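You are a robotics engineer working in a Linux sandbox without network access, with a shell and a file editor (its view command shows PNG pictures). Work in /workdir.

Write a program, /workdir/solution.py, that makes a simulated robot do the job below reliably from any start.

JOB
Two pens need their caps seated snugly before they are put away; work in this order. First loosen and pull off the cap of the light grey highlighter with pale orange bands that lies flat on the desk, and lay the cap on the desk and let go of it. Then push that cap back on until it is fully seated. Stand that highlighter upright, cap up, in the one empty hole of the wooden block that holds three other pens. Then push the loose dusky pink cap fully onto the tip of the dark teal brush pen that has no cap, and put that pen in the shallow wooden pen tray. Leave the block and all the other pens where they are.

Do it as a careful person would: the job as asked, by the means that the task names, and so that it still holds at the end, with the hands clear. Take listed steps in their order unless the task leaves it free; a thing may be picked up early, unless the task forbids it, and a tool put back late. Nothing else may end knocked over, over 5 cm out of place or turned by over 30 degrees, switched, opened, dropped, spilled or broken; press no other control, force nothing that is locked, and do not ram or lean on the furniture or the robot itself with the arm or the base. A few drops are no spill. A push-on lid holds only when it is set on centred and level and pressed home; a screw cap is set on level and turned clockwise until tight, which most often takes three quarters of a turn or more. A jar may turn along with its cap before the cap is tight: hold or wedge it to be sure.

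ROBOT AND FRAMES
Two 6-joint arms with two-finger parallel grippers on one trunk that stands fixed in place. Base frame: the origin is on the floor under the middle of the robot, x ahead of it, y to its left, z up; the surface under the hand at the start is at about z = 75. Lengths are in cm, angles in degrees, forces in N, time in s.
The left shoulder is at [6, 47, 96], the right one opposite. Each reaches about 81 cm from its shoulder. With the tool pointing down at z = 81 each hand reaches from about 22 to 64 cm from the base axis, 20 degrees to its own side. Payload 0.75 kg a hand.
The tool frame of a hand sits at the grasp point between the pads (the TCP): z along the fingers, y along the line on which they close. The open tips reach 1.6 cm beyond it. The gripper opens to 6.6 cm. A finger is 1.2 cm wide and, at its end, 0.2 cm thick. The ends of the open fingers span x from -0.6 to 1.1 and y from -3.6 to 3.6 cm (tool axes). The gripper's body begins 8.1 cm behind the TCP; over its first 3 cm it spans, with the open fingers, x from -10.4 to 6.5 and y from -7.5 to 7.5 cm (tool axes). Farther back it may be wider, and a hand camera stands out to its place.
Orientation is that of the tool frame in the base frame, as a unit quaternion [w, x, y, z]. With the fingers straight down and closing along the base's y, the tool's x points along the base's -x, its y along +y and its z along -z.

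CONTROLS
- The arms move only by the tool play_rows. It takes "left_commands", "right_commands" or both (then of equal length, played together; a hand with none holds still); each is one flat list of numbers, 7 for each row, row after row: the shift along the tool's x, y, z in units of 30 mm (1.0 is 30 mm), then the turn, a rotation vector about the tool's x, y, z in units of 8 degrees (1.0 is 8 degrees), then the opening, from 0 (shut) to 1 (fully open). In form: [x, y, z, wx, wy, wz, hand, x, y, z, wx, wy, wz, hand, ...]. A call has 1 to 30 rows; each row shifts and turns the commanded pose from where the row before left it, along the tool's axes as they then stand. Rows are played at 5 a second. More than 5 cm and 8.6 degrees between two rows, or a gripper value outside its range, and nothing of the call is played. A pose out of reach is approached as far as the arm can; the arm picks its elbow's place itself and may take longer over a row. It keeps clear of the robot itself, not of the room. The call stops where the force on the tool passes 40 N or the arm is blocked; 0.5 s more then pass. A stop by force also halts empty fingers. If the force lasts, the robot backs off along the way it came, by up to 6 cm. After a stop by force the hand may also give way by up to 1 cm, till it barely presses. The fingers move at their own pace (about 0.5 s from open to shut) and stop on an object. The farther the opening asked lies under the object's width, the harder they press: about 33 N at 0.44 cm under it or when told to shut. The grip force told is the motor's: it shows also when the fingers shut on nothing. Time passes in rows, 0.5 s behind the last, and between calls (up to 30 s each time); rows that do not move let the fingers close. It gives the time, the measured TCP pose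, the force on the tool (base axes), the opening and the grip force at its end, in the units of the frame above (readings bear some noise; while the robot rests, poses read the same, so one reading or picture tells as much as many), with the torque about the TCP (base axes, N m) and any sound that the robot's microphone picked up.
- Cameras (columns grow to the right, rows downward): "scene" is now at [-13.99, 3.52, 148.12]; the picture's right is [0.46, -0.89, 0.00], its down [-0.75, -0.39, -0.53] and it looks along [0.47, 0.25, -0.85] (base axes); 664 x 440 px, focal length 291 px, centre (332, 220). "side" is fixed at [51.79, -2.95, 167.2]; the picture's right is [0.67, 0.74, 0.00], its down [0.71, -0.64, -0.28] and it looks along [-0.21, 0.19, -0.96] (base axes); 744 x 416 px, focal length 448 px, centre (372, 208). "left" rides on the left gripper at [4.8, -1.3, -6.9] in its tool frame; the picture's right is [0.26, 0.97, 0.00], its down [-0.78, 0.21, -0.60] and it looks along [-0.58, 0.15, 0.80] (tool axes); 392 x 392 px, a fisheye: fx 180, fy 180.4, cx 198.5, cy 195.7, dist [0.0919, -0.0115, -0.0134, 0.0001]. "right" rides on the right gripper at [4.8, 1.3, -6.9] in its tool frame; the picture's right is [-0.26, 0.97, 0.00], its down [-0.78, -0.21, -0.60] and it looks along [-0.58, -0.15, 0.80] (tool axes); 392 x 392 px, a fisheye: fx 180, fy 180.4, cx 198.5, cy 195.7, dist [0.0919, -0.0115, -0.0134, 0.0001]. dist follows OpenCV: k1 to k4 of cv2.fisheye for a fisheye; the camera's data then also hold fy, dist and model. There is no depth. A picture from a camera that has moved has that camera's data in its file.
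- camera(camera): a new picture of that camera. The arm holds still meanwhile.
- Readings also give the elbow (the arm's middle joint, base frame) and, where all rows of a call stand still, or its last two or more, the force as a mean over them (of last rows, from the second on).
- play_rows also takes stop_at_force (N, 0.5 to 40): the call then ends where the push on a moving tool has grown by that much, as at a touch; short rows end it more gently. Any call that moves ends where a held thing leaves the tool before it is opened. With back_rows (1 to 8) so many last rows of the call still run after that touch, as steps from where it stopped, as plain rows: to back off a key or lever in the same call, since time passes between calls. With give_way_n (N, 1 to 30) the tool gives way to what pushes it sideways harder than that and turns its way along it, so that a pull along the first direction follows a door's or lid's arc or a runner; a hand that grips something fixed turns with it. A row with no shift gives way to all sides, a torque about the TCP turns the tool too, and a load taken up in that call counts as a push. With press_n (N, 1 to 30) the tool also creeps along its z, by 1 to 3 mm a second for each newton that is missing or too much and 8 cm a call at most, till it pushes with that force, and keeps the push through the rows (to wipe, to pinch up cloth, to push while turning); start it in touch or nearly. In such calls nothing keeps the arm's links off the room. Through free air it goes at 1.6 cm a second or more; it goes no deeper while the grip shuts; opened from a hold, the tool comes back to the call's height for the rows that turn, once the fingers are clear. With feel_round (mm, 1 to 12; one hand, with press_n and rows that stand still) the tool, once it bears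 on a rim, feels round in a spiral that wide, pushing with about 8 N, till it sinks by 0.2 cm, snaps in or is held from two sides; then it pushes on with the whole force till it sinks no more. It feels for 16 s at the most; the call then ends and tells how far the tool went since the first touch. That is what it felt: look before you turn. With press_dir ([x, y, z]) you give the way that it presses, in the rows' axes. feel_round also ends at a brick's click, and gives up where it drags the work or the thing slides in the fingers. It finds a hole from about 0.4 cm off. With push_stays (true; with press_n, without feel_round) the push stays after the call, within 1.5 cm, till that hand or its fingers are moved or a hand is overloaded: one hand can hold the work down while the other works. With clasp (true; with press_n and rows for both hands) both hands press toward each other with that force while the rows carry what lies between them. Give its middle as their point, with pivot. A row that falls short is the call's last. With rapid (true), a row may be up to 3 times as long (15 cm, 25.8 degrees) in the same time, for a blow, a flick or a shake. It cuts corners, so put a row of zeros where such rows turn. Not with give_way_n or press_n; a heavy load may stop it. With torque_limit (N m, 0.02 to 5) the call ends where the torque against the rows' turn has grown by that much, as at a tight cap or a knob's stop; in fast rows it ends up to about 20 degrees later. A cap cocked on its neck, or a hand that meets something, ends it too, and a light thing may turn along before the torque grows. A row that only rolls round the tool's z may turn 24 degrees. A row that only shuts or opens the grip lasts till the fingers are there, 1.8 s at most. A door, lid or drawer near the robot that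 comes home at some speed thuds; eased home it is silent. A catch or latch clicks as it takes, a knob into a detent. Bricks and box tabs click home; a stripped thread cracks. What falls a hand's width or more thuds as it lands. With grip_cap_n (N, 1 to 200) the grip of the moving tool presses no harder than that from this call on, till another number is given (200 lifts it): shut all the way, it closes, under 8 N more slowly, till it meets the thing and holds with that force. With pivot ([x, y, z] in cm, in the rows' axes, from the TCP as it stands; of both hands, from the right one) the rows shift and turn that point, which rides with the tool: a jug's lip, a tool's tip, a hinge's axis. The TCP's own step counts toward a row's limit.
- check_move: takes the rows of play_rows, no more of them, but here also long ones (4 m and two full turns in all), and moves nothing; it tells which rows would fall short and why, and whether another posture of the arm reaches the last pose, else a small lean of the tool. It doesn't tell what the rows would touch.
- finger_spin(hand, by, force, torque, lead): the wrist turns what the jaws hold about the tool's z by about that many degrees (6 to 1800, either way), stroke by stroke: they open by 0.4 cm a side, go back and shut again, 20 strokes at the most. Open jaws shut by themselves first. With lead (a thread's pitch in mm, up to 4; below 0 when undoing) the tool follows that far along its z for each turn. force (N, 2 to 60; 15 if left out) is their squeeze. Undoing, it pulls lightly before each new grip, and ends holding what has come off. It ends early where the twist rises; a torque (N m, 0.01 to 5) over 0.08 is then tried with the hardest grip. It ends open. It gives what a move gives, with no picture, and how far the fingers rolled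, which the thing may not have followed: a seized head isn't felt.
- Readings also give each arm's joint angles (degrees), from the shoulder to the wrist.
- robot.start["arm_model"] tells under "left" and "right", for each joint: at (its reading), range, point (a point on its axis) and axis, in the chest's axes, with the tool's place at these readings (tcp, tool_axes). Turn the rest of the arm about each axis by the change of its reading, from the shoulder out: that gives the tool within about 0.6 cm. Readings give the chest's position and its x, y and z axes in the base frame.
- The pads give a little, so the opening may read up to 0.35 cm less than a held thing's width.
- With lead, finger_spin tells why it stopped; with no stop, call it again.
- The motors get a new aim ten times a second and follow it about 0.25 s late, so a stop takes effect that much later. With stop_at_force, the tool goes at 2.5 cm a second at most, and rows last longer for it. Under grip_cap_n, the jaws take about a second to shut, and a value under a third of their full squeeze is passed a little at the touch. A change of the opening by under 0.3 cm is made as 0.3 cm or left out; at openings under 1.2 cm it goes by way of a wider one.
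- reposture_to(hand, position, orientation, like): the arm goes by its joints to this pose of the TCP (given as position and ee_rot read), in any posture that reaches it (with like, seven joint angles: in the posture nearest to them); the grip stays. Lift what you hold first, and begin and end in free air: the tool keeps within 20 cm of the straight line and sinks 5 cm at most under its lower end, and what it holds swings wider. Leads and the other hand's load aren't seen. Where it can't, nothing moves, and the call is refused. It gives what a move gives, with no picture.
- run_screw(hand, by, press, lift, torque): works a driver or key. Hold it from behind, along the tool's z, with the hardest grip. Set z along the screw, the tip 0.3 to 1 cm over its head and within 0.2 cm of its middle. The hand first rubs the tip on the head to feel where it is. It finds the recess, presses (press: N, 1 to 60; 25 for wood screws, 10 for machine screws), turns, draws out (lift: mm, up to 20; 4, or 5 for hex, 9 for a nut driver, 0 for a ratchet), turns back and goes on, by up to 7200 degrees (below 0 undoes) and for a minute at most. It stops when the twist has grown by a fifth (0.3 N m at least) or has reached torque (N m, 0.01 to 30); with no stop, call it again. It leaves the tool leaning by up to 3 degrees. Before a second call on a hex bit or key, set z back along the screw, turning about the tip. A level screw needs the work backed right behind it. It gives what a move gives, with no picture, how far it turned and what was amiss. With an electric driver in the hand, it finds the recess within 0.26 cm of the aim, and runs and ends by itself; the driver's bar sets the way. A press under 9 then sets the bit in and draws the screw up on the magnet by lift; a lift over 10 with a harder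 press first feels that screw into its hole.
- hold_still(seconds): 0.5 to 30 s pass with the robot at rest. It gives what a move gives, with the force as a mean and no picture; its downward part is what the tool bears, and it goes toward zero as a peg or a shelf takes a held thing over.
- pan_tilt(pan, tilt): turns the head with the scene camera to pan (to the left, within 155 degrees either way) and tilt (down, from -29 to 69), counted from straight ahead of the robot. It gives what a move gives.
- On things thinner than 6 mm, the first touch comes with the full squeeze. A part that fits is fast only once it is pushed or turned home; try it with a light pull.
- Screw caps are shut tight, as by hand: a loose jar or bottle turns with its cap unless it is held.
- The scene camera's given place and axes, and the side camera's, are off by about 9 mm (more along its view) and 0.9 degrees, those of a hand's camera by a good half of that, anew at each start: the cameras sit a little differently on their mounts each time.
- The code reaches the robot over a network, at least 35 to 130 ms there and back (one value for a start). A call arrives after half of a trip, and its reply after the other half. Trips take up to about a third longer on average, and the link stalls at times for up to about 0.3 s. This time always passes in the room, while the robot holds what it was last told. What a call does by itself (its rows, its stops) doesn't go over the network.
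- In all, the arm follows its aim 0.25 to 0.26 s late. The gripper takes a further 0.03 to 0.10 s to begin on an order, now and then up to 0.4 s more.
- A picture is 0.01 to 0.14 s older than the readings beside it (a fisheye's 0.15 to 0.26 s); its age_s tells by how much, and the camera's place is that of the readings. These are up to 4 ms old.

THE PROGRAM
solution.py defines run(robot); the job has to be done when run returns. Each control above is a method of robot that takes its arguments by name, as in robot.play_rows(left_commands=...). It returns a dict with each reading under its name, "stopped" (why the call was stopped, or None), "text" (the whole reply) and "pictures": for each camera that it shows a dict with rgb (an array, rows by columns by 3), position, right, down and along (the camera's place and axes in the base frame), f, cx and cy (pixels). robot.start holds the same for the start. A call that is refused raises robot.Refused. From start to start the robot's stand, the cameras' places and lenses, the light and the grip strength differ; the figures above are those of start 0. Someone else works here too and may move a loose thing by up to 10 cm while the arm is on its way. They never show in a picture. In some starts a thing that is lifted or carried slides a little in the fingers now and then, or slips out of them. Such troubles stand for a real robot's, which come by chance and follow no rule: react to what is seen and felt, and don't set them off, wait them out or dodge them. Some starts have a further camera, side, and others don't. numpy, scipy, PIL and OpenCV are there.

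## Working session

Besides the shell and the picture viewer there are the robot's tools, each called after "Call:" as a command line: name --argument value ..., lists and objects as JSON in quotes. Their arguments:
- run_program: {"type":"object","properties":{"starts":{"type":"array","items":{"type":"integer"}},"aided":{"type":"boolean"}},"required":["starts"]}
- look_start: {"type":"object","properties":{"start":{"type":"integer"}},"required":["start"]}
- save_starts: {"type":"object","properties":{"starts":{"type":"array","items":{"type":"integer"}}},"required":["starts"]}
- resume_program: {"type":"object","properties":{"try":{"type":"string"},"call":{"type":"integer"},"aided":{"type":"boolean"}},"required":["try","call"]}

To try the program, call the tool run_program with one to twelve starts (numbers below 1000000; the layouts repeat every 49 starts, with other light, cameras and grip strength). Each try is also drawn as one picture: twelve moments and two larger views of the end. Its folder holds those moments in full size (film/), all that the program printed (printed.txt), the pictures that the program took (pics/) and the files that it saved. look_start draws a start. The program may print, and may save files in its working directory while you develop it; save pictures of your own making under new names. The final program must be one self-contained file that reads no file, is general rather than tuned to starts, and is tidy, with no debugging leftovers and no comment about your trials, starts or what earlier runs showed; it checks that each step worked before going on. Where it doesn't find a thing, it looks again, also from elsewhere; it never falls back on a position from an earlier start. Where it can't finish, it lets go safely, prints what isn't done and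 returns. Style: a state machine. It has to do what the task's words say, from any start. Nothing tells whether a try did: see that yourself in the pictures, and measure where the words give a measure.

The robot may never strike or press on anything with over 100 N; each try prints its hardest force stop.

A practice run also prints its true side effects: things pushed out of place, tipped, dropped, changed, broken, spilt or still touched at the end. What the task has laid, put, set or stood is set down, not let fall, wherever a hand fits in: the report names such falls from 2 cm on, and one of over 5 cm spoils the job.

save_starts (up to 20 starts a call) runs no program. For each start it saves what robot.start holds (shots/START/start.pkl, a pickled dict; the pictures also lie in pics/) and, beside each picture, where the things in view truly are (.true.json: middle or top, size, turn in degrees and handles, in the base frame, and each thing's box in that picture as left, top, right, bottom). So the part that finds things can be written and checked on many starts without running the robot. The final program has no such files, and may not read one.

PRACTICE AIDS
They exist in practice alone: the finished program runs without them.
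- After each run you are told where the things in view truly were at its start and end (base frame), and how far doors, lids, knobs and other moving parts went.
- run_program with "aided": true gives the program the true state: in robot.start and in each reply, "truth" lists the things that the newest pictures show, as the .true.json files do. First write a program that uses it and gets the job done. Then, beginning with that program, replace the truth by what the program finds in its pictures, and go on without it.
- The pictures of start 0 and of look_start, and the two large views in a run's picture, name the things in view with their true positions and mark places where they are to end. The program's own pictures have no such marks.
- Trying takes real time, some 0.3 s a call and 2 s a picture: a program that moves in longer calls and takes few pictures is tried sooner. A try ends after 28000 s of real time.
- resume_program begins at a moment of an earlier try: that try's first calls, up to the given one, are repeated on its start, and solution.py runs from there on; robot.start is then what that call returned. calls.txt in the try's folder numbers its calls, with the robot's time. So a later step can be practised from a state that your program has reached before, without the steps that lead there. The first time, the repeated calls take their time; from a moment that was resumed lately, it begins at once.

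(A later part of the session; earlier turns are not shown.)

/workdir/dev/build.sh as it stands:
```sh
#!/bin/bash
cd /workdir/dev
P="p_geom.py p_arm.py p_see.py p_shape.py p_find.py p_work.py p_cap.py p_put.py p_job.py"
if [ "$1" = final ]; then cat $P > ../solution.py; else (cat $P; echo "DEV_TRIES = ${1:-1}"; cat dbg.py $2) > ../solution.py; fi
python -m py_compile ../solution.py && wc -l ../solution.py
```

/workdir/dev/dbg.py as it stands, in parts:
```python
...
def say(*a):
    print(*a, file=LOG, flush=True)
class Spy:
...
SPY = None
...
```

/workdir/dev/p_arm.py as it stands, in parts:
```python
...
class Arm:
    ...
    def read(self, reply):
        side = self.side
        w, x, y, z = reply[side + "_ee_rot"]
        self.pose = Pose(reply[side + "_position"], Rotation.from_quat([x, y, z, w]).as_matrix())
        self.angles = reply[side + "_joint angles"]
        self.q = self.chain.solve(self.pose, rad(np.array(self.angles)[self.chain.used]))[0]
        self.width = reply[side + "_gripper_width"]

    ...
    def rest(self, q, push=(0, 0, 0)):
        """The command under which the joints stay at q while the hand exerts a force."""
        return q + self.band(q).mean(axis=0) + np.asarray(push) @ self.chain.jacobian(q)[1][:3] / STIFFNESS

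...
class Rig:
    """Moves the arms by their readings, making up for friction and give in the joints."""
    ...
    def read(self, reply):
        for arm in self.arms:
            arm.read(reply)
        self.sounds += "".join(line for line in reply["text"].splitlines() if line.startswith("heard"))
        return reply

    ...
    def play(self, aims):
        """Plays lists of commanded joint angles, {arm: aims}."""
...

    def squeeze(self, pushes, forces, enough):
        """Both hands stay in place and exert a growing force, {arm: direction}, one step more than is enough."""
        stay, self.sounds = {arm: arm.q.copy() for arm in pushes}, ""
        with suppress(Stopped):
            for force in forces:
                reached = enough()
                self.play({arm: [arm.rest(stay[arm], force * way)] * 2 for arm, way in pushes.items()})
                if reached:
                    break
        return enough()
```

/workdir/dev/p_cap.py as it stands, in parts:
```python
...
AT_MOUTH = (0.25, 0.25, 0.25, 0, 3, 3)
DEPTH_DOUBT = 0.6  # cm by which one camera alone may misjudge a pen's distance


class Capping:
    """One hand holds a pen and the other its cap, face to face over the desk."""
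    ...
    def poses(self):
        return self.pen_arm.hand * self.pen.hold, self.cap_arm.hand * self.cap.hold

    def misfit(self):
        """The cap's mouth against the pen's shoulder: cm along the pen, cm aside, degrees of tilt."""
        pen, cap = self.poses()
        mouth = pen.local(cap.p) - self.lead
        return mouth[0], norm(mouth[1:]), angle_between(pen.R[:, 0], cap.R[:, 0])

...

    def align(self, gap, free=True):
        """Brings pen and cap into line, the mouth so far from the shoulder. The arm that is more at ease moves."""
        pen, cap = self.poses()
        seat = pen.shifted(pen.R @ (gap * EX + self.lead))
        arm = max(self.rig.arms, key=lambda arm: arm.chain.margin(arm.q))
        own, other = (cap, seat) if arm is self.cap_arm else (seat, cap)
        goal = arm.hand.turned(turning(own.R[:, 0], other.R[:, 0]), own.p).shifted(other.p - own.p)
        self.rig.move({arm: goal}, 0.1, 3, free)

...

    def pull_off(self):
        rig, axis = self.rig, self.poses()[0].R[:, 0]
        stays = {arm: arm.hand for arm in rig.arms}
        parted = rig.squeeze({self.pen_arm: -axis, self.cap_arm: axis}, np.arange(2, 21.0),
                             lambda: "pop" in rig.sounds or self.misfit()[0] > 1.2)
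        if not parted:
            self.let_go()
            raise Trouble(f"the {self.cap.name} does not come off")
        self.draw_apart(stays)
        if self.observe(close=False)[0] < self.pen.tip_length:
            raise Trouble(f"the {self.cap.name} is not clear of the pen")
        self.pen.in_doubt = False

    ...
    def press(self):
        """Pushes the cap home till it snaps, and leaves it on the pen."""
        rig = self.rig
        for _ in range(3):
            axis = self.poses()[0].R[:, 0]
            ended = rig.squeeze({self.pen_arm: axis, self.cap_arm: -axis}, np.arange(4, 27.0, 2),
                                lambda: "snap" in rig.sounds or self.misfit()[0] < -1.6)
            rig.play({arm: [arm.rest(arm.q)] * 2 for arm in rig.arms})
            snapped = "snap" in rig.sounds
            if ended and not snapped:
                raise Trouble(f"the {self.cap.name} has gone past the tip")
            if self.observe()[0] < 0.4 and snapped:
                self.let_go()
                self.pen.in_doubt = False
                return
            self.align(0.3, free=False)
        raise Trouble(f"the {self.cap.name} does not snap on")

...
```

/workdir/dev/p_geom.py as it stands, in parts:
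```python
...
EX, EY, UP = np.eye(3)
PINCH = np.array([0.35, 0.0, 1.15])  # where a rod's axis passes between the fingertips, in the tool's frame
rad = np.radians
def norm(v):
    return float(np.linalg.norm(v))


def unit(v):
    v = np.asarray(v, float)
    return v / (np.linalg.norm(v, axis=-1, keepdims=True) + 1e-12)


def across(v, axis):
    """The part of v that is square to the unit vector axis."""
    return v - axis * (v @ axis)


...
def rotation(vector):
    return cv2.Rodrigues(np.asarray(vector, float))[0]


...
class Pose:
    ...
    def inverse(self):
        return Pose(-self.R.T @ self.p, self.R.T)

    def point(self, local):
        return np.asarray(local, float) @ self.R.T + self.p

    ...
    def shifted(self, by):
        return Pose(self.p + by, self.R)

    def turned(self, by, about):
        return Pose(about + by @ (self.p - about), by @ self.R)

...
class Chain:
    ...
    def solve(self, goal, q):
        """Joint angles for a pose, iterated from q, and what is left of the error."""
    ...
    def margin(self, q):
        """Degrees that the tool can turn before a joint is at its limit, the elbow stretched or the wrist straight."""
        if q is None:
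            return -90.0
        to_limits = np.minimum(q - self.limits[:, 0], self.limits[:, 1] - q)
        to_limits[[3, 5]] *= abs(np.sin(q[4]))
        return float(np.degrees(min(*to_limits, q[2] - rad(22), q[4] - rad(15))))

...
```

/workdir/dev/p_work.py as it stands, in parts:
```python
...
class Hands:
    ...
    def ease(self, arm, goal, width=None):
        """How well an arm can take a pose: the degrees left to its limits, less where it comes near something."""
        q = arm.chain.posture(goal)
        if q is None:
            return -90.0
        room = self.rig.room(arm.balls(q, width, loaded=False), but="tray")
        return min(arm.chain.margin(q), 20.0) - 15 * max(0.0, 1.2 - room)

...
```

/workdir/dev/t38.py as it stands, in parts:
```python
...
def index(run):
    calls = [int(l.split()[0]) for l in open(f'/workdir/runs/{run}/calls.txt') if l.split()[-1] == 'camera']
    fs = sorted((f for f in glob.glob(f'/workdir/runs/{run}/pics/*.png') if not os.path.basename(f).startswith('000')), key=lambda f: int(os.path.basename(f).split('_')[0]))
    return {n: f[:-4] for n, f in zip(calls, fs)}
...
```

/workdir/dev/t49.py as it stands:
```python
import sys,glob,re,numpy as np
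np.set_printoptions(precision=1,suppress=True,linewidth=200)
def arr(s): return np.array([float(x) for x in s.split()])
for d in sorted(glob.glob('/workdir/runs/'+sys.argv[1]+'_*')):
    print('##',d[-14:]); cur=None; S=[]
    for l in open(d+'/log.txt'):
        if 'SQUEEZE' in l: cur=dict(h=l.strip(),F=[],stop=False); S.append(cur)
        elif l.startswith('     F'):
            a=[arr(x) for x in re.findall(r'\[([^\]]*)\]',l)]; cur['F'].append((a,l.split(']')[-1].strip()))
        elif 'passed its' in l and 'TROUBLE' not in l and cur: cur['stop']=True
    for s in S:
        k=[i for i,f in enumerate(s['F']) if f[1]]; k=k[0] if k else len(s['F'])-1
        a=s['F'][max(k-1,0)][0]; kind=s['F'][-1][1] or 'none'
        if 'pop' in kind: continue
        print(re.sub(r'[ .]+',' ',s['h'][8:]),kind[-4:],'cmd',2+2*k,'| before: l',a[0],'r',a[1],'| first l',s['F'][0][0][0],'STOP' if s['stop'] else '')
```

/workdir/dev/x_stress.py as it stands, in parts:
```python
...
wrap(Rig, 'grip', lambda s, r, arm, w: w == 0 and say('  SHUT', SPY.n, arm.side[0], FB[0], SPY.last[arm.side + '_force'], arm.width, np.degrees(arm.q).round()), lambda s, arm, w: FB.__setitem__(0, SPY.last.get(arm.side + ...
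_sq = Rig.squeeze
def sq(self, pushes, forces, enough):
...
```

View /workdir/m.png

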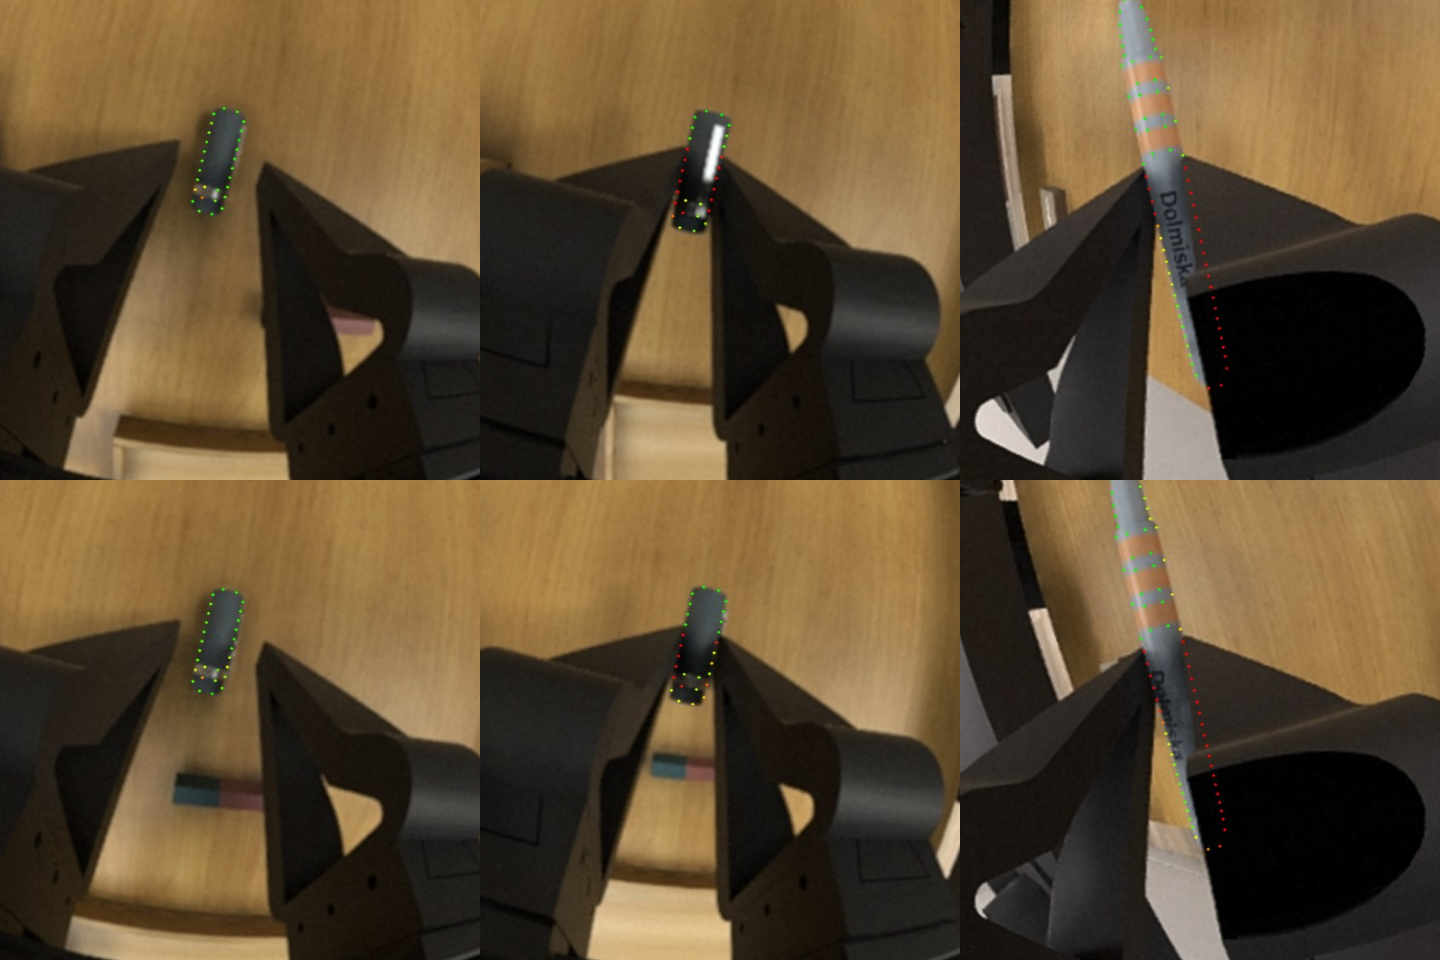

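Call:
save_starts --starts '[27182]'

```text
shots/27182: start.pkl, pics/000_scene.true.json, pics/000_right.true.json, pics/000_left.true.json, pics/000_side.true.json
```

```bash
cd /workdir/dev; grep -nE "^(42[3-9]|430) " ../runs/044_start27182/calls.txt; cat > x_tw.py <<'E'

import base64
def run(robot):
    start = pickle.loads(base64.b64decode(START))
    spy = Spy(robot); global SPY; SPY = spy
    r = robot.hold_still(seconds=0.5); start.update({k: v for k, v in r.items() if k != 'pictures'})
    spy.start = start
    rig = Rig(spy, {})
    for arm in rig.arms: arm.learnt[:, 1:3] += rad([-0.4, -0.2]); rig.stay(arm)
    cap, pen = np.array(CAP), np.array(PEN); axis = unit(cap - pen)
    L, R = rig.left, rig.right
    stay = {arm: arm.q.copy() for arm in rig.arms}
    about = L.pose.point(PINCH) - DEEP * unit(across(L.pose.R[:, 2], axis))
    for force, turn in STEPS:
        aims = {}
        for arm, way in ((R, axis), (L, -axis)):
            pose = arm.chain.pose(stay[arm]).turned(rotation(axis * rad(turn if arm in TW(L, R) else 0) * (1 if arm is L else -1)), about)
            q = arm.chain.solve(pose, stay[arm])[0]
            aims[arm] = [arm.rest(q, force * way)] * 3
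        try: rig.play(aims)
        except Stopped as e: print('STOP'); break
        print(force, turn, np.round(spy.last['left_force'] @ axis), np.round(spy.last['right_force'] @ axis), round((L.pose.point(PINCH) - R.pose.point(PINCH)) @ axis, 2), rig.sounds)
        if 'snap' in rig.sounds: break
E
cat > mk_tw.sh <<'E'
python - "$@" <<'P'
import pickle,base64,sys
s=pickle.load(open(f'/workdir/shots/{sys.argv[1]}/start.pkl','rb'))
for p in s['pictures'].values(): p.pop('rgb')
s.pop('truth',None)
open('x_tw2.py','w').write(open('x_tw.py').read()+f"\nSTART={base64.b64encode(pickle.dumps(s))!r}\n"+sys.argv[2]+"\n")
P
./build.sh 1 x_tw2.py
E
ls ../shots/27182 2>&1 | head -3
```

```text
423:423 852.5 s camera
424:424 855.2 s play_rows
425:425 856.9 s play_rows
426:426 857.0 s camera
427:427 857.0 s camera
428:428 858.5 s play_rows
429:429 859.4 s play_rows
430:430 860.5 s play_rows
pics
start.pkl
```

```bash
cd /workdir/dev; bash mk_tw.sh 27182 "CAP=[40.1,-7.9,82.0]; PEN=[42.3,-13.6,82.2]; DEEP=1.0; TW=lambda L,R:[L]; STEPS=[(4,0),(6,0),(8,0),(10,0),(12,0),(12,0),(12,7),(12,-7),(12,7),(14,-7),(14,7),(16,-7),(16,7),(18,-7)]"
```

```text
2174 ../solution.py
```

Call:
resume_program --try "044_start27182" --call 427 --aided true

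```text
start 27182: the program ran to its end; ended at 877 s after 17 calls; force stops 0; side effects: none; picture: runs/046_start27182/film.png
truly, at the start (base frame, cm): apricot highlighter middle [54.2, -8.0, 75.6], turned -90.0 degrees; marker stand's hole top [52.0, -0.9, 75.4], turned -90.0 degrees; rose brush pen middle [54.0, 18.0, 75.5], turned -90.0 degrees; pen tray top [33.0, 21.0, 75.5], turned -90.0 degrees; blush highlighter cap middle [51.9, 1.7, 87.2], turned 0.0 degrees; sepia fineliner cap middle [51.9, 4.3, 87.2], turned 0.0 degrees; black fineliner cap middle [51.9, 6.9, 87.2], turned 0.0 degrees; rose pen cap middle [35.6, 2.0, 75.6], turned -90.0 degrees; mist pen cap middle [40.2, 21.3, 76.1], turned -90.0 degrees; brick pen cap middle [40.0, 19.3, 76.1], turned -90.0 degrees; mist brush pen middle [32.7, 21.3, 76.0], turned -90.0 degrees; cocoa pen cap middle [40.1, 23.4, 76.1], turned -90.0 degrees; brick brush pen middle [32.5, 19.3, 76.0], turned -90.0 degrees; cocoa brush pen middle [32.6, 23.4, 76.0], turned -90.0 degrees; blush highlighter middle [52.0, 1.7, 81.6], turned 0.0 degrees; sky pen cap middle [40.0, 25.4, 76.1], turned -90.0 degrees
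truly, at the end (base frame, cm): apricot highlighter middle [42.4, -13.6, 75.5], turned 15.0 degrees; marker stand's hole top [52.0, -0.9, 75.4], turned -90.0 degrees; rose brush pen middle [54.0, 18.0, 75.5], turned -90.0 degrees; pen tray top [33.0, 21.0, 75.5], turned -90.0 degrees; apricot highlighter cap middle [40.3, -8.3, 75.6], turned -156.0 degrees; misspelt label middle [49.5, -19.0, 75.0], turned -66.0 degrees; rose pen cap middle [35.6, 2.0, 75.6], turned -90.0 degrees; blush highlighter middle [52.0, 1.7, 81.6], turned 0.0 degrees; blush highlighter cap middle [51.9, 1.7, 87.2], turned 0.0 degrees; marker stand middle [52.0, 3.0, 77.9], turned -90.0 degrees; sepia fineliner middle [52.0, 4.3, 81.6], turned 0.0 degrees; sepia fineliner cap middle [51.9, 4.3, 87.2], turned 0.0 degrees; black fineliner middle [52.0, 6.9, 81.6], turned 0.0 degrees; print key middle [56.6, -23.2, 78.8], slid to -0.0 (shut 0.0, open 0.2); black fineliner cap middle [51.9, 6.9, 87.2], turned 0.0 degrees; eraser middle [25.0, -23.0, 75.6], turned -90.0 degrees
truly, parts that move: print key slides from 0 (shut) to 2 (open) mm: -0 at the start, -0 to -0 on the way, -0 at the end; label printer's power key slides from 0 (shut) to 2 (open) mm: -0 at the start, -0 to -0 on the way, -0 at the end; cassette flap turns from 0 (shut) to 110 (open) degrees: -0 at the start, -0 to -0 on the way, -0 at the end
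4 0 -1.0 1.0 4.61 heard: thud, thud
6 0 -3.0 -5.0 3.83 heard: thud, thud
8 0 -15.0 -1.0 3.1 heard: thud, thud
10 0 -8.0 -1.0 2.45 heard: thud, thud
12 0 -15.0 -1.0 1.67 heard: thud, thud
12 0 -14.0 -2.0 1.66 heard: thud, thud
12 7 -22.0 -2.0 1.75 heard: thud, thud
12 -7 20.0 1.0 1.37 heard: thud, thud
12 7 -25.0 1.0 1.74 heard: thud, thud
14 -7 20.0 -2.0 0.72 heard: thud, thud
14 7 -15.0 -3.0 1.04 heard: thud, thud
16 -7 21.0 -3.0 0.06 heard: thud, thud
16 7 -14.0 -2.0 0.39 heard: thud, thud
18 -7 21.0 1.0 -0.78 heard: thud, thud
```

```bash
cd /workdir/dev; sed -i 's/for arm in rig.arms: arm.learnt/for arm in rig.arms: arm.opening = 0.0; arm.learnt/' x_tw.py; bash mk_tw.sh 27182 "CAP=[40.1,-7.9,82.0]; PEN=[42.3,-13.6,82.2]; DEEP=1.0; TW=lambda L,R:[L]; STEPS=[(4,0),(6,0),(8,0),(10,0),(12,0),(12,0),(12,7),(12,-7),(12,7),(14,-7),(14,7),(16,-7),(16,7),(18,-7)]"
```

```text
2174 ../solution.py
```

Call:
resume_program --try "044_start27182" --call 427 --aided true

```text
start 27182: the program ran to its end; ended at 869 s after 11 calls; force stops 0; side effects: highlighter apricot is still touched; highlighter apricot/cap is still touched; picture: runs/047_start27182/film.png
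truly, at the start (base frame, cm): apricot highlighter middle [54.2, -8.0, 75.6], turned -90.0 degrees; marker stand's hole top [52.0, -0.9, 75.4], turned -90.0 degrees; rose brush pen middle [54.0, 18.0, 75.5], turned -90.0 degrees; pen tray top [33.0, 21.0, 75.5], turned -90.0 degrees; blush highlighter cap middle [51.9, 1.7, 87.2], turned 0.0 degrees; sepia fineliner cap middle [51.9, 4.3, 87.2], turned 0.0 degrees; black fineliner cap middle [51.9, 6.9, 87.2], turned 0.0 degrees; rose pen cap middle [35.6, 2.0, 75.6], turned -90.0 degrees; mist pen cap middle [40.2, 21.3, 76.1], turned -90.0 degrees; brick pen cap middle [40.0, 19.3, 76.1], turned -90.0 degrees; mist brush pen middle [32.7, 21.3, 76.0], turned -90.0 degrees; cocoa pen cap middle [40.1, 23.4, 76.1], turned -90.0 degrees; brick brush pen middle [32.5, 19.3, 76.0], turned -90.0 degrees; cocoa brush pen middle [32.6, 23.4, 76.0], turned -90.0 degrees; blush highlighter middle [52.0, 1.7, 81.6], turned 0.0 degrees; sky pen cap middle [40.0, 25.4, 76.1], turned -90.0 degrees
truly, at the end (base frame, cm): apricot highlighter middle [42.1, -13.3, 82.1], turned 19.0 degrees; marker stand's hole top [52.0, -0.9, 75.4], turned -90.0 degrees; rose brush pen middle [54.0, 18.0, 75.5], turned -90.0 degrees; pen tray top [33.0, 21.0, 75.5], turned -90.0 degrees; apricot highlighter cap middle [40.1, -8.1, 82.3], turned 24.0 degrees; misspelt label middle [49.5, -19.0, 75.0], turned -66.0 degrees; rose pen cap middle [35.6, 2.0, 75.6], turned -90.0 degrees; label printer's power key middle [56.6, -18.4, 78.8], slid to -0.0 (shut 0.0, open 0.2); blush highlighter middle [52.0, 1.7, 81.6], turned 0.0 degrees; blush highlighter cap middle [51.9, 1.7, 87.2], turned 0.0 degrees; marker stand middle [52.0, 3.0, 77.9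], turned -90.0 degrees; print key middle [56.6, -23.2, 78.8], slid to -0.0 (shut 0.0, open 0.2); sepia fineliner middle [52.0, 4.3, 81.6], turned 0.0 degrees; sepia fineliner cap middle [51.9, 4.3, 87.2], turned 0.0 degrees; label printer middle [61.0, -21.0, 76.8], turned -90.0 degrees; black fineliner middle [52.0, 6.9, 81.6], turned 0.0 degrees
truly, parts that move: label printer's power key slides from 0 (shut) to 2 (open) mm: -0 at the start, -0 to -0 on the way, -0 at the end; print key slides from 0 (shut) to 2 (open) mm: -0 at the start, -0 to -0 on the way, -0 at the end
4 0 -4.0 -5.0 5.48 
6 0 20.0 -8.0 5.45 
8 0 3.0 -13.0 5.43 
10 0 29.0 -12.0 5.36 
12 0 12.0 -15.0 5.3 
12 0 13.0 -16.0 5.27 
12 7 5.0 -16.0 5.32 
12 -7 34.0 -15.0 5.09 heard: snap
```

```bash
cd /workdir/dev; bash mk_tw.sh 27182 "CAP=[40.1,-7.9,82.0]; PEN=[42.3,-13.6,82.2]; DEEP=1.0; TW=lambda L,R:[L]; STEPS=[(4,0),(6,0),(8,0),(10,0),(12,0),(12,0),(12,0),(12,0),(14,0),(16,0),(16,0),(10,0),(10,5),(10,-5),(12,5),(12,-5),(14,5),(14,-5)]"
```

```text
2174 ../solution.py
```

Call:
resume_program --try "044_start27182" --call 427 --aided true

```text
start 27182: the program ran to its end; ended at 873 s after 15 calls; force stops 1, the hardest at 40 N; side effects: highlighter apricot is still touched; highlighter apricot/cap is still touched; picture: runs/048_start27182/film.png
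truly, at the start (base frame, cm): apricot highlighter middle [54.2, -8.0, 75.6], turned -90.0 degrees; marker stand's hole top [52.0, -0.9, 75.4], turned -90.0 degrees; rose brush pen middle [54.0, 18.0, 75.5], turned -90.0 degrees; pen tray top [33.0, 21.0, 75.5], turned -90.0 degrees; blush highlighter cap middle [51.9, 1.7, 87.2], turned 0.0 degrees; sepia fineliner cap middle [51.9, 4.3, 87.2], turned 0.0 degrees; black fineliner cap middle [51.9, 6.9, 87.2], turned 0.0 degrees; rose pen cap middle [35.6, 2.0, 75.6], turned -90.0 degrees; mist pen cap middle [40.2, 21.3, 76.1], turned -90.0 degrees; brick pen cap middle [40.0, 19.3, 76.1], turned -90.0 degrees; mist brush pen middle [32.7, 21.3, 76.0], turned -90.0 degrees; cocoa pen cap middle [40.1, 23.4, 76.1], turned -90.0 degrees; brick brush pen middle [32.5, 19.3, 76.0], turned -90.0 degrees; cocoa brush pen middle [32.6, 23.4, 76.0], turned -90.0 degrees; blush highlighter middle [52.0, 1.7, 81.6], turned 0.0 degrees; sky pen cap middle [40.0, 25.4, 76.1], turned -90.0 degrees
truly, at the end (base frame, cm): apricot highlighter middle [42.3, -13.5, 82.1], turned 18.0 degrees; marker stand's hole top [52.0, -0.9, 75.4], turned -90.0 degrees; rose brush pen middle [54.0, 18.0, 75.5], turned -90.0 degrees; pen tray top [33.0, 21.0, 75.5], turned -90.0 degrees; apricot highlighter cap middle [40.1, -8.1, 82.0], turned 25.0 degrees; misspelt label middle [49.5, -19.0, 75.0], turned -66.0 degrees; rose pen cap middle [35.6, 2.0, 75.6], turned -90.0 degrees; label printer's power key middle [56.6, -18.4, 78.8], slid to -0.0 (shut 0.0, open 0.2); blush highlighter middle [52.0, 1.7, 81.6], turned 0.0 degrees; blush highlighter cap middle [51.9, 1.7, 87.2], turned 0.0 degrees; marker stand middle [52.0, 3.0, 77.9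], turned -90.0 degrees; print key middle [56.6, -23.2, 78.8], slid to -0.0 (shut 0.0, open 0.2); sepia fineliner middle [52.0, 4.3, 81.6], turned 0.0 degrees; sepia fineliner cap middle [51.9, 4.3, 87.2], turned 0.0 degrees; label printer middle [61.0, -21.0, 76.8], turned -90.0 degrees; black fineliner middle [52.0, 6.9, 81.6], turned 0.0 degrees
truly, parts that move: label printer's power key slides from 0 (shut) to 2 (open) mm: -0 at the start, -0 to -0 on the way, -0 at the end; print key slides from 0 (shut) to 2 (open) mm: -0 at the start, -0 to -0 on the way, -0 at the end
4 0 -1.0 -7.0 5.49 
6 0 7.0 -8.0 5.46 
8 0 23.0 -13.0 5.44 
10 0 4.0 -14.0 5.31 
12 0 16.0 -17.0 5.29 
12 0 16.0 -17.0 5.29 
12 0 15.0 -17.0 5.28 
12 0 16.0 -17.0 5.27 
14 0 20.0 -19.0 5.25 
STOP
```

```bash
cd /workdir/dev; python - <<'E'
def sub(f,a,b):
    s=open(f).read(); assert s.count(a)==1,(f,a,s.count(a)); open(f,'w').write(s.replace(a,b))
s=open('p_arm.py').read(); i=s.index('\n    def squeeze(self'); open('p_arm.py','w').write(s[:i])
sub('p_cap.py','''DEPTH_DOUBT = 0.6  # cm by which one camera alone may misjudge a pen's distance
''','''DEPTH_DOUBT = 0.6  # cm by which one camera alone may misjudge a pen's distance
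PULLS, PUSHES = -np.r_[2:21], np.r_[4:13:2, 13:27]  # N
FIRM, TWIST = 12, rad(7)  # a cap that does not give under a firm force is twisted to and fro
''')
sub('p_cap.py','''    def align(self, gap, free=True):
        """Brings pen and cap into line, the mouth so far from the shoulder. The arm that is more at ease moves."""
        pen, cap = self.poses()
        seat = pen.shifted(pen.R @ (gap * EX + self.lead))
        arm = max(self.rig.arms, key=lambda arm: arm.chain.margin(arm.q))
''','''    def mover(self):
        """The arm that is more at ease."""
        return max(self.rig.arms, key=lambda arm: arm.chain.margin(arm.q))

    def align(self, gap, free=True):
        """Brings pen and cap into line, the mouth so far from the shoulder."""
        arm, (pen, cap) = self.mover(), self.poses()
        seat = pen.shifted(pen.R @ (gap * EX + self.lead))
''')
sub('p_cap.py','''    def pull_off(self):
        rig, axis = self.rig, self.poses()[0].R[:, 0]
        stays = {arm: arm.hand for arm in rig.arms}
        parted = rig.squeeze({self.pen_arm: -axis, self.cap_arm: axis}, np.arange(2, 21.0),
                             lambda: "pop" in rig.sounds or self.misfit()[0] > 1.2)
        if not parted:
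''','''    def strain(self, forces, enough):
        """The hands stay in place and push pen and cap together with growing forces, one step more than is enough."""
        rig, mover, pen = self.rig, self.mover(), self.poses()[0]
        axis, hand, stay = pen.R[:, 0], mover.hand, {arm: arm.q for arm in rig.arms}
        rig.sounds = ""
        with suppress(Stopped):
            for count, force in enumerate(forces):
                reached = enough()
                if abs(force) > FIRM and not reached:
                    twisted = hand.turned(rotation(axis * TWIST * (-1) ** count), pen.p)
                    stay[mover] = mover.chain.solve(twisted * mover.bias.inverse(), mover.q)[0]
                rig.play({arm: [arm.rest(stay[arm], force * way)] * 2
                          for arm, way in ((self.pen_arm, axis), (self.cap_arm, -axis))})
                if reached:
                    break
        return enough()

    def pull_off(self):
        stays = {arm: arm.hand for arm in self.rig.arms}
        if not self.strain(PULLS, lambda: "pop" in self.rig.sounds or self.misfit()[0] > 1.2):
''')
sub('p_cap.py','''            axis = self.poses()[0].R[:, 0]
            ended = rig.squeeze({self.pen_arm: axis, self.cap_arm: -axis}, np.arange(4, 27.0, 2),
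                                lambda: "snap" in rig.sounds or self.misfit()[0] < -1.6)
''','''            ended = self.strain(PUSHES, lambda: "snap" in rig.sounds or self.misfit()[0] < -1.6)
''')
s=open('x_stress.py').read(); i=s.index('_sq = Rig.squeeze')
s=s[:i]+'''_sq = Capping.strain
def sq(self, forces, enough):
    rig = self.rig
    way = self.poses()[0].R[:, 0] * (1 if self.pen_arm is rig.left else -1); up = unit(across(UP, way)); M = np.array([way, np.cross(up, way), up])
    say('  SQUEEZE', SPY.n, np.degrees(rig.left.q).round(), np.degrees(rig.right.q).round())
    def e():
        L = SPY.last
        say('     F', SPY.n, 'l', M @ L['left_force'], round(norm(L['left_force'])), 'r', M @ L['right_force'], round(norm(L['right_force'])), 'gap', np.array(self.misfit()), rig.sounds[-5:])
        return enough()
    return _sq(self, forces, e)
Capping.strain = sq
'''
open('x_stress.py','w').write(s)
E
tail -5 p_arm.py; sed -i 's/2+2\*k/([0]+list(np.r_[4:13:2, 13:27])+[99])[k]/' t49.py; sed -i 's/^CYCLES = .*/CYCLES = [0, 0, 0, 0]/' x_stress.py; ./build.sh 6 x_stress.py; awk 'length>120' p_*.py
```

```text
            self.move({arm: aim}, free=False)
            if arm.hand.p[2] - aim.p[2] > 0.35 and before - arm.hand.p[2] < 0.18 and below > -1.8:
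                self.play({arm: [arm.rest(arm.q)]})
                return True
        return False
2201 ../solution.py
```

Call:
run_program --starts '[6174,27182,1234,524287]' --aided true

```text
start 6174: the program ran to its end; ended at 2120 s after 1125 calls; force stops 0; side effects: none; picture: runs/049_start6174/film.png
truly, at the start (base frame, cm): apricot highlighter middle [54.2, -3.0, 75.6], turned -90.0 degrees; marker stand's hole top [52.0, 4.1, 75.4], turned -90.0 degrees; rose brush pen middle [54.1, 23.0, 75.5], turned -90.0 degrees; pen tray top [33.0, 26.0, 75.5], turned -90.0 degrees; blush highlighter cap middle [51.9, 6.7, 87.2], turned 0.0 degrees; coral pen cap middle [40.1, 34.5, 76.1], turned -90.0 degrees; moss pen cap middle [40.0, 36.6, 76.1], turned -90.0 degrees; plum pen cap middle [40.2, 32.5, 76.1], turned -90.0 degrees; sepia fineliner cap middle [51.9, 9.3, 87.2], turned 0.0 degrees; sky pen cap middle [40.0, 30.4, 76.1], turned -90.0 degrees; cocoa pen cap middle [40.1, 28.4, 76.1], turned -90.0 degrees; coral brush pen middle [32.6, 34.5, 76.0], turned -90.0 degrees; plum brush pen middle [32.7, 32.5, 76.0], turned -90.0 degrees; moss brush pen middle [32.5, 36.6, 76.0], turned -90.0 degrees; sky brush pen middle [32.5, 30.4, 76.0], turned -90.0 degrees; mist pen cap middle [40.2, 26.3, 76.1], turned -90.0 degrees
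truly, at the end (base frame, cm): apricot highlighter middle [51.9, 4.0, 81.6], turned 101.0 degrees; marker stand's hole top [51.8, 4.1, 75.4], turned -91.0 degrees; rose brush pen middle [33.5, 18.2, 76.1], turned -107.0 degrees; pen tray top [33.0, 26.0, 75.5], turned -90.0 degrees; moss brush pen middle [32.5, 36.6, 76.0], turned -90.0 degrees; coral brush pen middle [32.6, 34.5, 76.0], turned -90.0 degrees; plum brush pen middle [32.7, 32.5, 76.0], turned -90.0 degrees; sky brush pen middle [32.5, 30.4, 76.0], turned -90.0 degrees; moss pen cap middle [40.0, 36.6, 76.1], turned -90.0 degrees; coral pen cap middle [40.1, 34.5, 76.1], turned -90.0 degrees; cocoa brush pen middle [32.6, 28.4, 76.0], turned -90.0 degrees; plum pen cap middle [40.2, 32.5, 76.1], turned -90.0 degrees; sky pen cap middle [40.0, 30.4, 76.1], turned -90.0 degrees; mist brush pen middle [32.7, 26.3, 76.0], turned -90.0 degrees; cocoa pen cap middle [40.1, 28.4, 76.1], turned -90.0 degrees; pen tray middle [33.0, 26.0, 75.8], turned -90.0 degrees
truly, parts that move: print key slides from 0 (shut) to 2 (open) mm: -0 at the start, -0 to -0 on the way, -0 at the end; cassette flap turns from 0 (shut) to 110 (open) degrees: -0 at the start, -0 to -0 on the way, -0 at the end; label printer's power key slides from 0 (shut) to 2 (open) mm: -0 at the start, -0 to -0 on the way, -0 at the end
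recap: the highlighter's cap does not go over the tip

start 27182: the program ran to its end; ended at 1537 s after 753 calls; force stops 0; side effects: none; picture: runs/049_start27182/film.png
truly, at the start (base frame, cm): apricot highlighter middle [54.2, -8.0, 75.6], turned -90.0 degrees; marker stand's hole top [52.0, -0.9, 75.4], turned -90.0 degrees; rose brush pen middle [54.0, 18.0, 75.5], turned -90.0 degrees; pen tray top [33.0, 21.0, 75.5], turned -90.0 degrees; blush highlighter cap middle [51.9, 1.7, 87.2], turned 0.0 degrees; sepia fineliner cap middle [51.9, 4.3, 87.2], turned 0.0 degrees; black fineliner cap middle [51.9, 6.9, 87.2], turned 0.0 degrees; rose pen cap middle [35.6, 2.0, 75.6], turned -90.0 degrees; mist pen cap middle [40.2, 21.3, 76.1], turned -90.0 degrees; brick pen cap middle [40.0, 19.3, 76.1], turned -90.0 degrees; mist brush pen middle [32.7, 21.3, 76.0], turned -90.0 degrees; cocoa pen cap middle [40.1, 23.4, 76.1], turned -90.0 degrees; brick brush pen middle [32.5, 19.3, 76.0], turned -90.0 degrees; cocoa brush pen middle [32.6, 23.4, 76.0], turned -90.0 degrees; blush highlighter middle [52.0, 1.7, 81.6], turned 0.0 degrees; sky pen cap middle [40.0, 25.4, 76.1], turned -90.0 degrees
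truly, at the end (base frame, cm): apricot highlighter middle [52.3, -0.9, 81.6], turned -12.0 degrees; marker stand's hole top [52.2, -0.9, 75.4], turned -89.0 degrees; rose brush pen middle [32.6, 13.4, 76.1], turned 108.0 degrees; pen tray top [33.0, 21.0, 75.5], turned -90.0 degrees; moss brush pen middle [32.5, 31.6, 76.0], turned -90.0 degrees; coral brush pen middle [32.6, 29.5, 76.0], turned -90.0 degrees; plum brush pen middle [32.7, 27.5, 76.0], turned -90.0 degrees; moss pen cap middle [40.0, 31.6, 76.1], turned -90.0 degrees; coral pen cap middle [40.1, 29.5, 76.1], turned -90.0 degrees; sky brush pen middle [32.5, 25.4, 76.0], turned -90.0 degrees; plum pen cap middle [40.2, 27.5, 76.1], turned -90.0 degrees; cocoa brush pen middle [32.6, 23.4, 76.0], turned -90.0 degrees; sky pen cap middle [40.0, 25.4, 76.1], turned -90.0 degrees; mist brush pen middle [32.7, 21.3, 76.0], turned -90.0 degrees; eraser middle [25.0, -23.0, 75.6], turned -90.0 degrees; cocoa pen cap middle [40.1, 23.4, 76.1], turned -90.0 degrees
truly, parts that move: print key slides from 0 (shut) to 2 (open) mm: -0 at the start, -0 to -0 on the way, -0 at the end; label printer's power key slides from 0 (shut) to 2 (open) mm: -0 at the start, -0 to -0 on the way, -0 at the end; cassette flap turns from 0 (shut) to 110 (open) degrees: -0 at the start, -0 to -0 on the way, -0 at the end

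start 1234: the program ran to its end; ended at 1708 s after 815 calls; force stops 0; side effects: none; picture: runs/049_start1234/film.png
truly, at the start (base frame, cm): apricot highlighter middle [54.2, -3.0, 75.6], turned -90.0 degrees; marker stand's hole top [52.0, 4.1, 75.4], turned -90.0 degrees; rose brush pen middle [54.1, 23.0, 75.5], turned -90.0 degrees; pen tray top [33.0, 26.0, 75.5], turned -90.0 degrees; black fineliner cap middle [51.9, 11.9, 87.2], turned 0.0 degrees; sepia fineliner cap middle [51.9, 9.3, 87.2], turned 0.0 degrees; blush highlighter cap middle [51.9, 6.7, 87.2], turned 0.0 degrees; brick brush pen middle [32.5, 24.3, 76.0], turned -90.0 degrees; mist brush pen middle [32.7, 26.3, 76.0], turned -90.0 degrees; brick pen cap middle [40.0, 24.3, 76.1], turned -90.0 degrees; mist pen cap middle [40.2, 26.3, 76.1], turned -90.0 degrees; cocoa brush pen middle [32.6, 28.4, 76.0], turned -90.0 degrees; cocoa pen cap middle [40.1, 28.4, 76.1], turned -90.0 degrees; pen tray middle [33.0, 26.0, 75.8], turned -90.0 degrees; sky brush pen middle [32.5, 30.4, 76.0], turned -90.0 degrees; sky pen cap middle [40.0, 30.4, 76.1], turned -90.0 degrees
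truly, at the end (base frame, cm): apricot highlighter middle [52.1, 3.9, 81.6], turned 80.0 degrees; marker stand's hole top [52.0, 3.9, 75.4], turned -90.0 degrees; rose brush pen middle [33.6, 18.8, 76.1], turned -70.0 degrees; pen tray top [33.0, 26.0, 75.5], turned -90.0 degrees; moss brush pen middle [32.5, 36.6, 76.0], turned -90.0 degrees; coral brush pen middle [32.6, 34.5, 76.0], turned -90.0 degrees; plum brush pen middle [32.7, 32.5, 76.0], turned -90.0 degrees; moss pen cap middle [40.0, 36.6, 76.1], turned -90.0 degrees; sky brush pen middle [32.5, 30.4, 76.0], turned -90.0 degrees; coral pen cap middle [40.1, 34.5, 76.1], turned -90.0 degrees; plum pen cap middle [40.2, 32.5, 76.1], turned -90.0 degrees; cocoa brush pen middle [32.6, 28.4, 76.0], turned -90.0 degrees; sky pen cap middle [40.0, 30.4, 76.1], turned -90.0 degrees; mist brush pen middle [32.7, 26.3, 76.0], turned -90.0 degrees; cocoa pen cap middle [40.1, 28.4, 76.1], turned -90.0 degrees; pen tray middle [33.0, 26.0, 75.8], turned -90.0 degrees
truly, parts that move: print key slides from 0 (shut) to 2 (open) mm: -0 at the start, -0 to -0 on the way, -0 at the end; label printer's power key slides from 0 (shut) to 2 (open) mm: -0 at the start, -0 to -0 on the way, -0 at the end; cassette flap turns from 0 (shut) to 110 (open) degrees: -0 at the start, -0 to -0 on the way, -0 at the end

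start 524287: the program ran to its end; ended at 1615 s after 758 calls; force stops 0; side effects: none; picture: runs/049_start524287/film.png
truly, at the start (base frame, cm): apricot highlighter middle [54.2, -8.0, 75.6], turned -90.0 degrees; marker stand's hole top [52.0, -0.9, 75.4], turned -90.0 degrees; rose brush pen middle [54.1, 18.0, 75.5], turned -90.0 degrees; pen tray top [33.0, 21.0, 75.5], turned -90.0 degrees; plum pen cap middle [40.2, 27.5, 76.1], turned -90.0 degrees; sky pen cap middle [40.0, 25.4, 76.1], turned -90.0 degrees; coral pen cap middle [40.1, 29.5, 76.1], turned -90.0 degrees; cocoa pen cap middle [40.1, 23.4, 76.1], turned -90.0 degrees; moss pen cap middle [40.0, 31.6, 76.1], turned -90.0 degrees; black fineliner cap middle [51.9, 6.9, 87.2], turned 0.0 degrees; mist pen cap middle [40.2, 21.3, 76.1], turned -90.0 degrees; brick pen cap middle [40.0, 19.3, 76.1], turned -90.0 degrees; plum brush pen middle [32.7, 27.5, 76.0], turned -90.0 degrees; sky brush pen middle [32.5, 25.4, 76.0], turned -90.0 degrees; coral brush pen middle [32.6, 29.5, 76.0], turned -90.0 degrees; cocoa brush pen middle [32.6, 23.4, 76.0], turned -90.0 degrees
truly, at the end (base frame, cm): apricot highlighter middle [52.2, -1.0, 81.6], turned -12.0 degrees; marker stand's hole top [52.1, -0.9, 75.4], turned -90.0 degrees; rose brush pen middle [32.4, 13.3, 76.1], turned 108.0 degrees; pen tray top [33.0, 21.0, 75.5], turned -90.0 degrees; moss brush pen middle [32.5, 31.6, 76.0], turned -90.0 degrees; coral brush pen middle [32.6, 29.5, 76.0], turned -90.0 degrees; moss pen cap middle [40.0, 31.6, 76.1], turned -90.0 degrees; plum brush pen middle [32.7, 27.5, 76.0], turned -90.0 degrees; coral pen cap middle [40.1, 29.5, 76.1], turned -90.0 degrees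; sky brush pen middle [32.5, 25.4, 76.0], turned -90.0 degrees; plum pen cap middle [40.2, 27.5, 76.1], turned -90.0 degrees; cocoa brush pen middle [32.6, 23.4, 76.0], turned -90.0 degrees; sky pen cap middle [40.0, 25.4, 76.1], turned -90.0 degrees; eraser middle [25.0, -23.0, 75.6], turned -90.0 degrees; mist brush pen middle [32.7, 21.3, 76.0], turned -90.0 degrees; cocoa pen cap middle [40.1, 23.4, 76.1], turned -90.0 degrees
truly, parts that move: print key slides from 0 (shut) to 2 (open) mm: -0 at the start, -0 to -0 on the way, -0 at the end; label printer's power key slides from 0 (shut) to 2 (open) mm: -0 at the start, -0 to -0 on the way, -0 at the end; cassette flap turns from 0 (shut) to 110 (open) degrees: -0 at the start, -0 to -0 on the way, -0 at the end
```

```bash
cd /workdir/runs; python ../dev/t49.py 049 | cut -c1-150; for d in 049_*; do echo "## $d"; awk '/^== (recap|cap_brush)/{n=0} /MISFIT/{n++} /GAUGE/{g=$3} /!! threaded/{printf "%s:%d(%s) ", $3, n, g} /TROUBLE.*over the tip/{printf "FAIL@%s(%s) ", $2, g}' $d/log.txt; echo; done
```

```text
## /049_start1234
131 [ 72 50 75 -93 36 -140 ] [ 25 29 96 38 72 108 ] snap cmd 10 | before: l [-1.1  3.5 -3. ] r [14.1 -5.9 -1.8] | first l [-0.1  0.3 -1.3] 
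297 [ 72 50 75 -94 37 -139 ] [ 25 30 95 38 73 108 ] snap cmd 12 | before: l [-12.5   0.9   0.8] r [15.2 -1.7 -3.4] | first l [ 1.7 -0.6  0.5] 
467 [ 72 50 74 -92 37 -140 ] [ 24 29 96 38 72 107 ] snap cmd 10 | before: l [-29.3  -7.2   4. ] r [15.3 -5.3 -0.9] | first l [-1.3  0.2  0.9] 
611 [ 72 50 75 -93 36 -140 ] [ 25 29 97 39 70 108 ] snap cmd 10 | before: l [-14.3  -1.1   1. ] r [10.9  3.4 -1.6] | first l [1.2 0.6 0.2] 
770 [ 72 39 95 -101 35 -138 ] [ 35 25 103 43 57 127 ] snap cmd 10 | before: l [-6.9  2.6  0.1] r [18.6 -7.  -0.3] | first l [ 2.6  2.  -0.4] 
## 049_start27182
136 [ 70 53 66 -66 45 -143 ] [ 29 52 59 31 93 102 ] snap cmd 10 | before: l [-4.4  1.2 -2.7] r [ 9.3 19.4 -0.4] | first l [-0.1 -0.4 -1.7] 
291 [ 72 50 75 -91 36 -142 ] [ 23 29 102 49 66 98 ] snap cmd 10 | before: l [-15.2  -1.9   0.2] r [12.1  0.1 -1.4] | first l [0.2 0.1 0.7] 
428 [ 72 50 76 -92 36 -141 ] [ 25 30 99 45 67 102 ] snap cmd 10 | before: l [-9.2  0.5 -0.6] r [10.8 -0.2 -1.2] | first l [ 1.4 -0.  -1.1] 
577 [ 72 50 76 -92 35 -142 ] [ 24 31 101 48 67 98 ] snap cmd 10 | before: l [-14.7  -0.1  -1. ] r [13.4 -5.3 -3.2] | first l [ 0.9 -0.2 -0.2] 
710 [ 72 40 94 -97 36 -142 ] [ 38 25 106 46 52 128 ] snap cmd 10 | before: l [-9.9 -1.3 -0.3] r [14.5 -4.2 -2.5] | first l [0.4 0.8 0.2] 
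## 49_start524287
136 [ 72 49 76 -92 35 -141 ] [ 24 31 98 44 69 101 ] snap cmd 10 | before: l [-16.2  -0.2  -1. ] r [11.7 -0.1 -2.9] | first l [ 0.2  0.7 -0.7] 
278 [ 72 50 75 -93 36 -140 ] [24 32 97 45 71 99 ] snap cmd 10 | before: l [-20.1  -3.3   0.4] r [14.7 -9.9 -2.4] | first l [0.6 0.3 0. ] 
422 [ 72 50 75 -91 36 -142 ] [24 31 99 45 69 99 ] snap cmd 10 | before: l [-15.2  -1.7  -1.3] r [13.8 -5.4 -1.6] | first l [-0.1 -0.8 -1.6] 
566 [ 72 49 76 -93 37 -139 ] [ 24 31 98 44 70 101 ] snap cmd 12 | before: l [-16.6   2.4  -1.3] r [17.6 -7.4 -1.9] | first l [-0.1  0.4  0.2] 
712 [ 72 40 94 -101 36 -136 ] [ 36 25 104 47 55 122 ] snap cmd 12 | before: l [-18.4  -4.2  -0.6] r [17.4 -5.9 -0.5] | first l [ 0.4  0.6 -1.1] 
## /049_start6174
150 [ 72 50 76 -93 36 -140 ] [ 24 31 99 48 68 100 ] snap cmd 12 | before: l [-8.8  2.3 -1. ] r [13.1  3.  -1.1] | first l [-0.1  0.9  0.1] 
300 [ 69 46 84 -93 42 -134 ] [31 37 84 39 63 99 ] snap cmd 10 | before: l [-18.5  -0.6  -1.1] r [10.4  4.3  0.1] | first l [ 0.5 -0.2 -0.9] 
731 [ 72 50 75 -92 36 -140 ] [ 28 21 110 41 49 104 ] snap cmd 19 | before: l [-26.1  -0.8   0.2] r [ 28.6 -16.5  -1.4] | first l [-2.4  1.2  0.3] 
885 [ 72 49 77 -95 34 -138 ] [ 23 31 100 48 68 97 ] snap cmd 14 | before: l [-18.1   1.6  -0.2] r [10.2 13.5 -1.6] | first l [ 2.4  0.2 -0.9] 
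1077 [ 72 42 89 -91 41 -138 ] [ 34 29 102 49 49 100 ] snap cmd 13 | before: l [-9.3  1.9 -1.8] r [14.8 -2.7 -1.5] | first l [0.4 0.2 0.2] 
## 049_start1234
131:7(-0.09) 297:11(-0.13) 467:13(0.07) 611:6(-0.3) 770:7(0.09) 
## 049_start27182
136:8(-0.37) 291:9(0.0) 428:6(-0.19) 577:6(0.02) 710:6(0.03) 
## 049_start524287
136:9(0.24) 278:6(-0.3) 422:7(-0.11) 566:6(-0.17) 712:6(0.13) 
## 049_start6174
150:11(0.12) 300:6(0.05) FAIL@625(-2.93) 731:7(-0.18) 885:6(-0.05) 1077:7(-0.03) 
```

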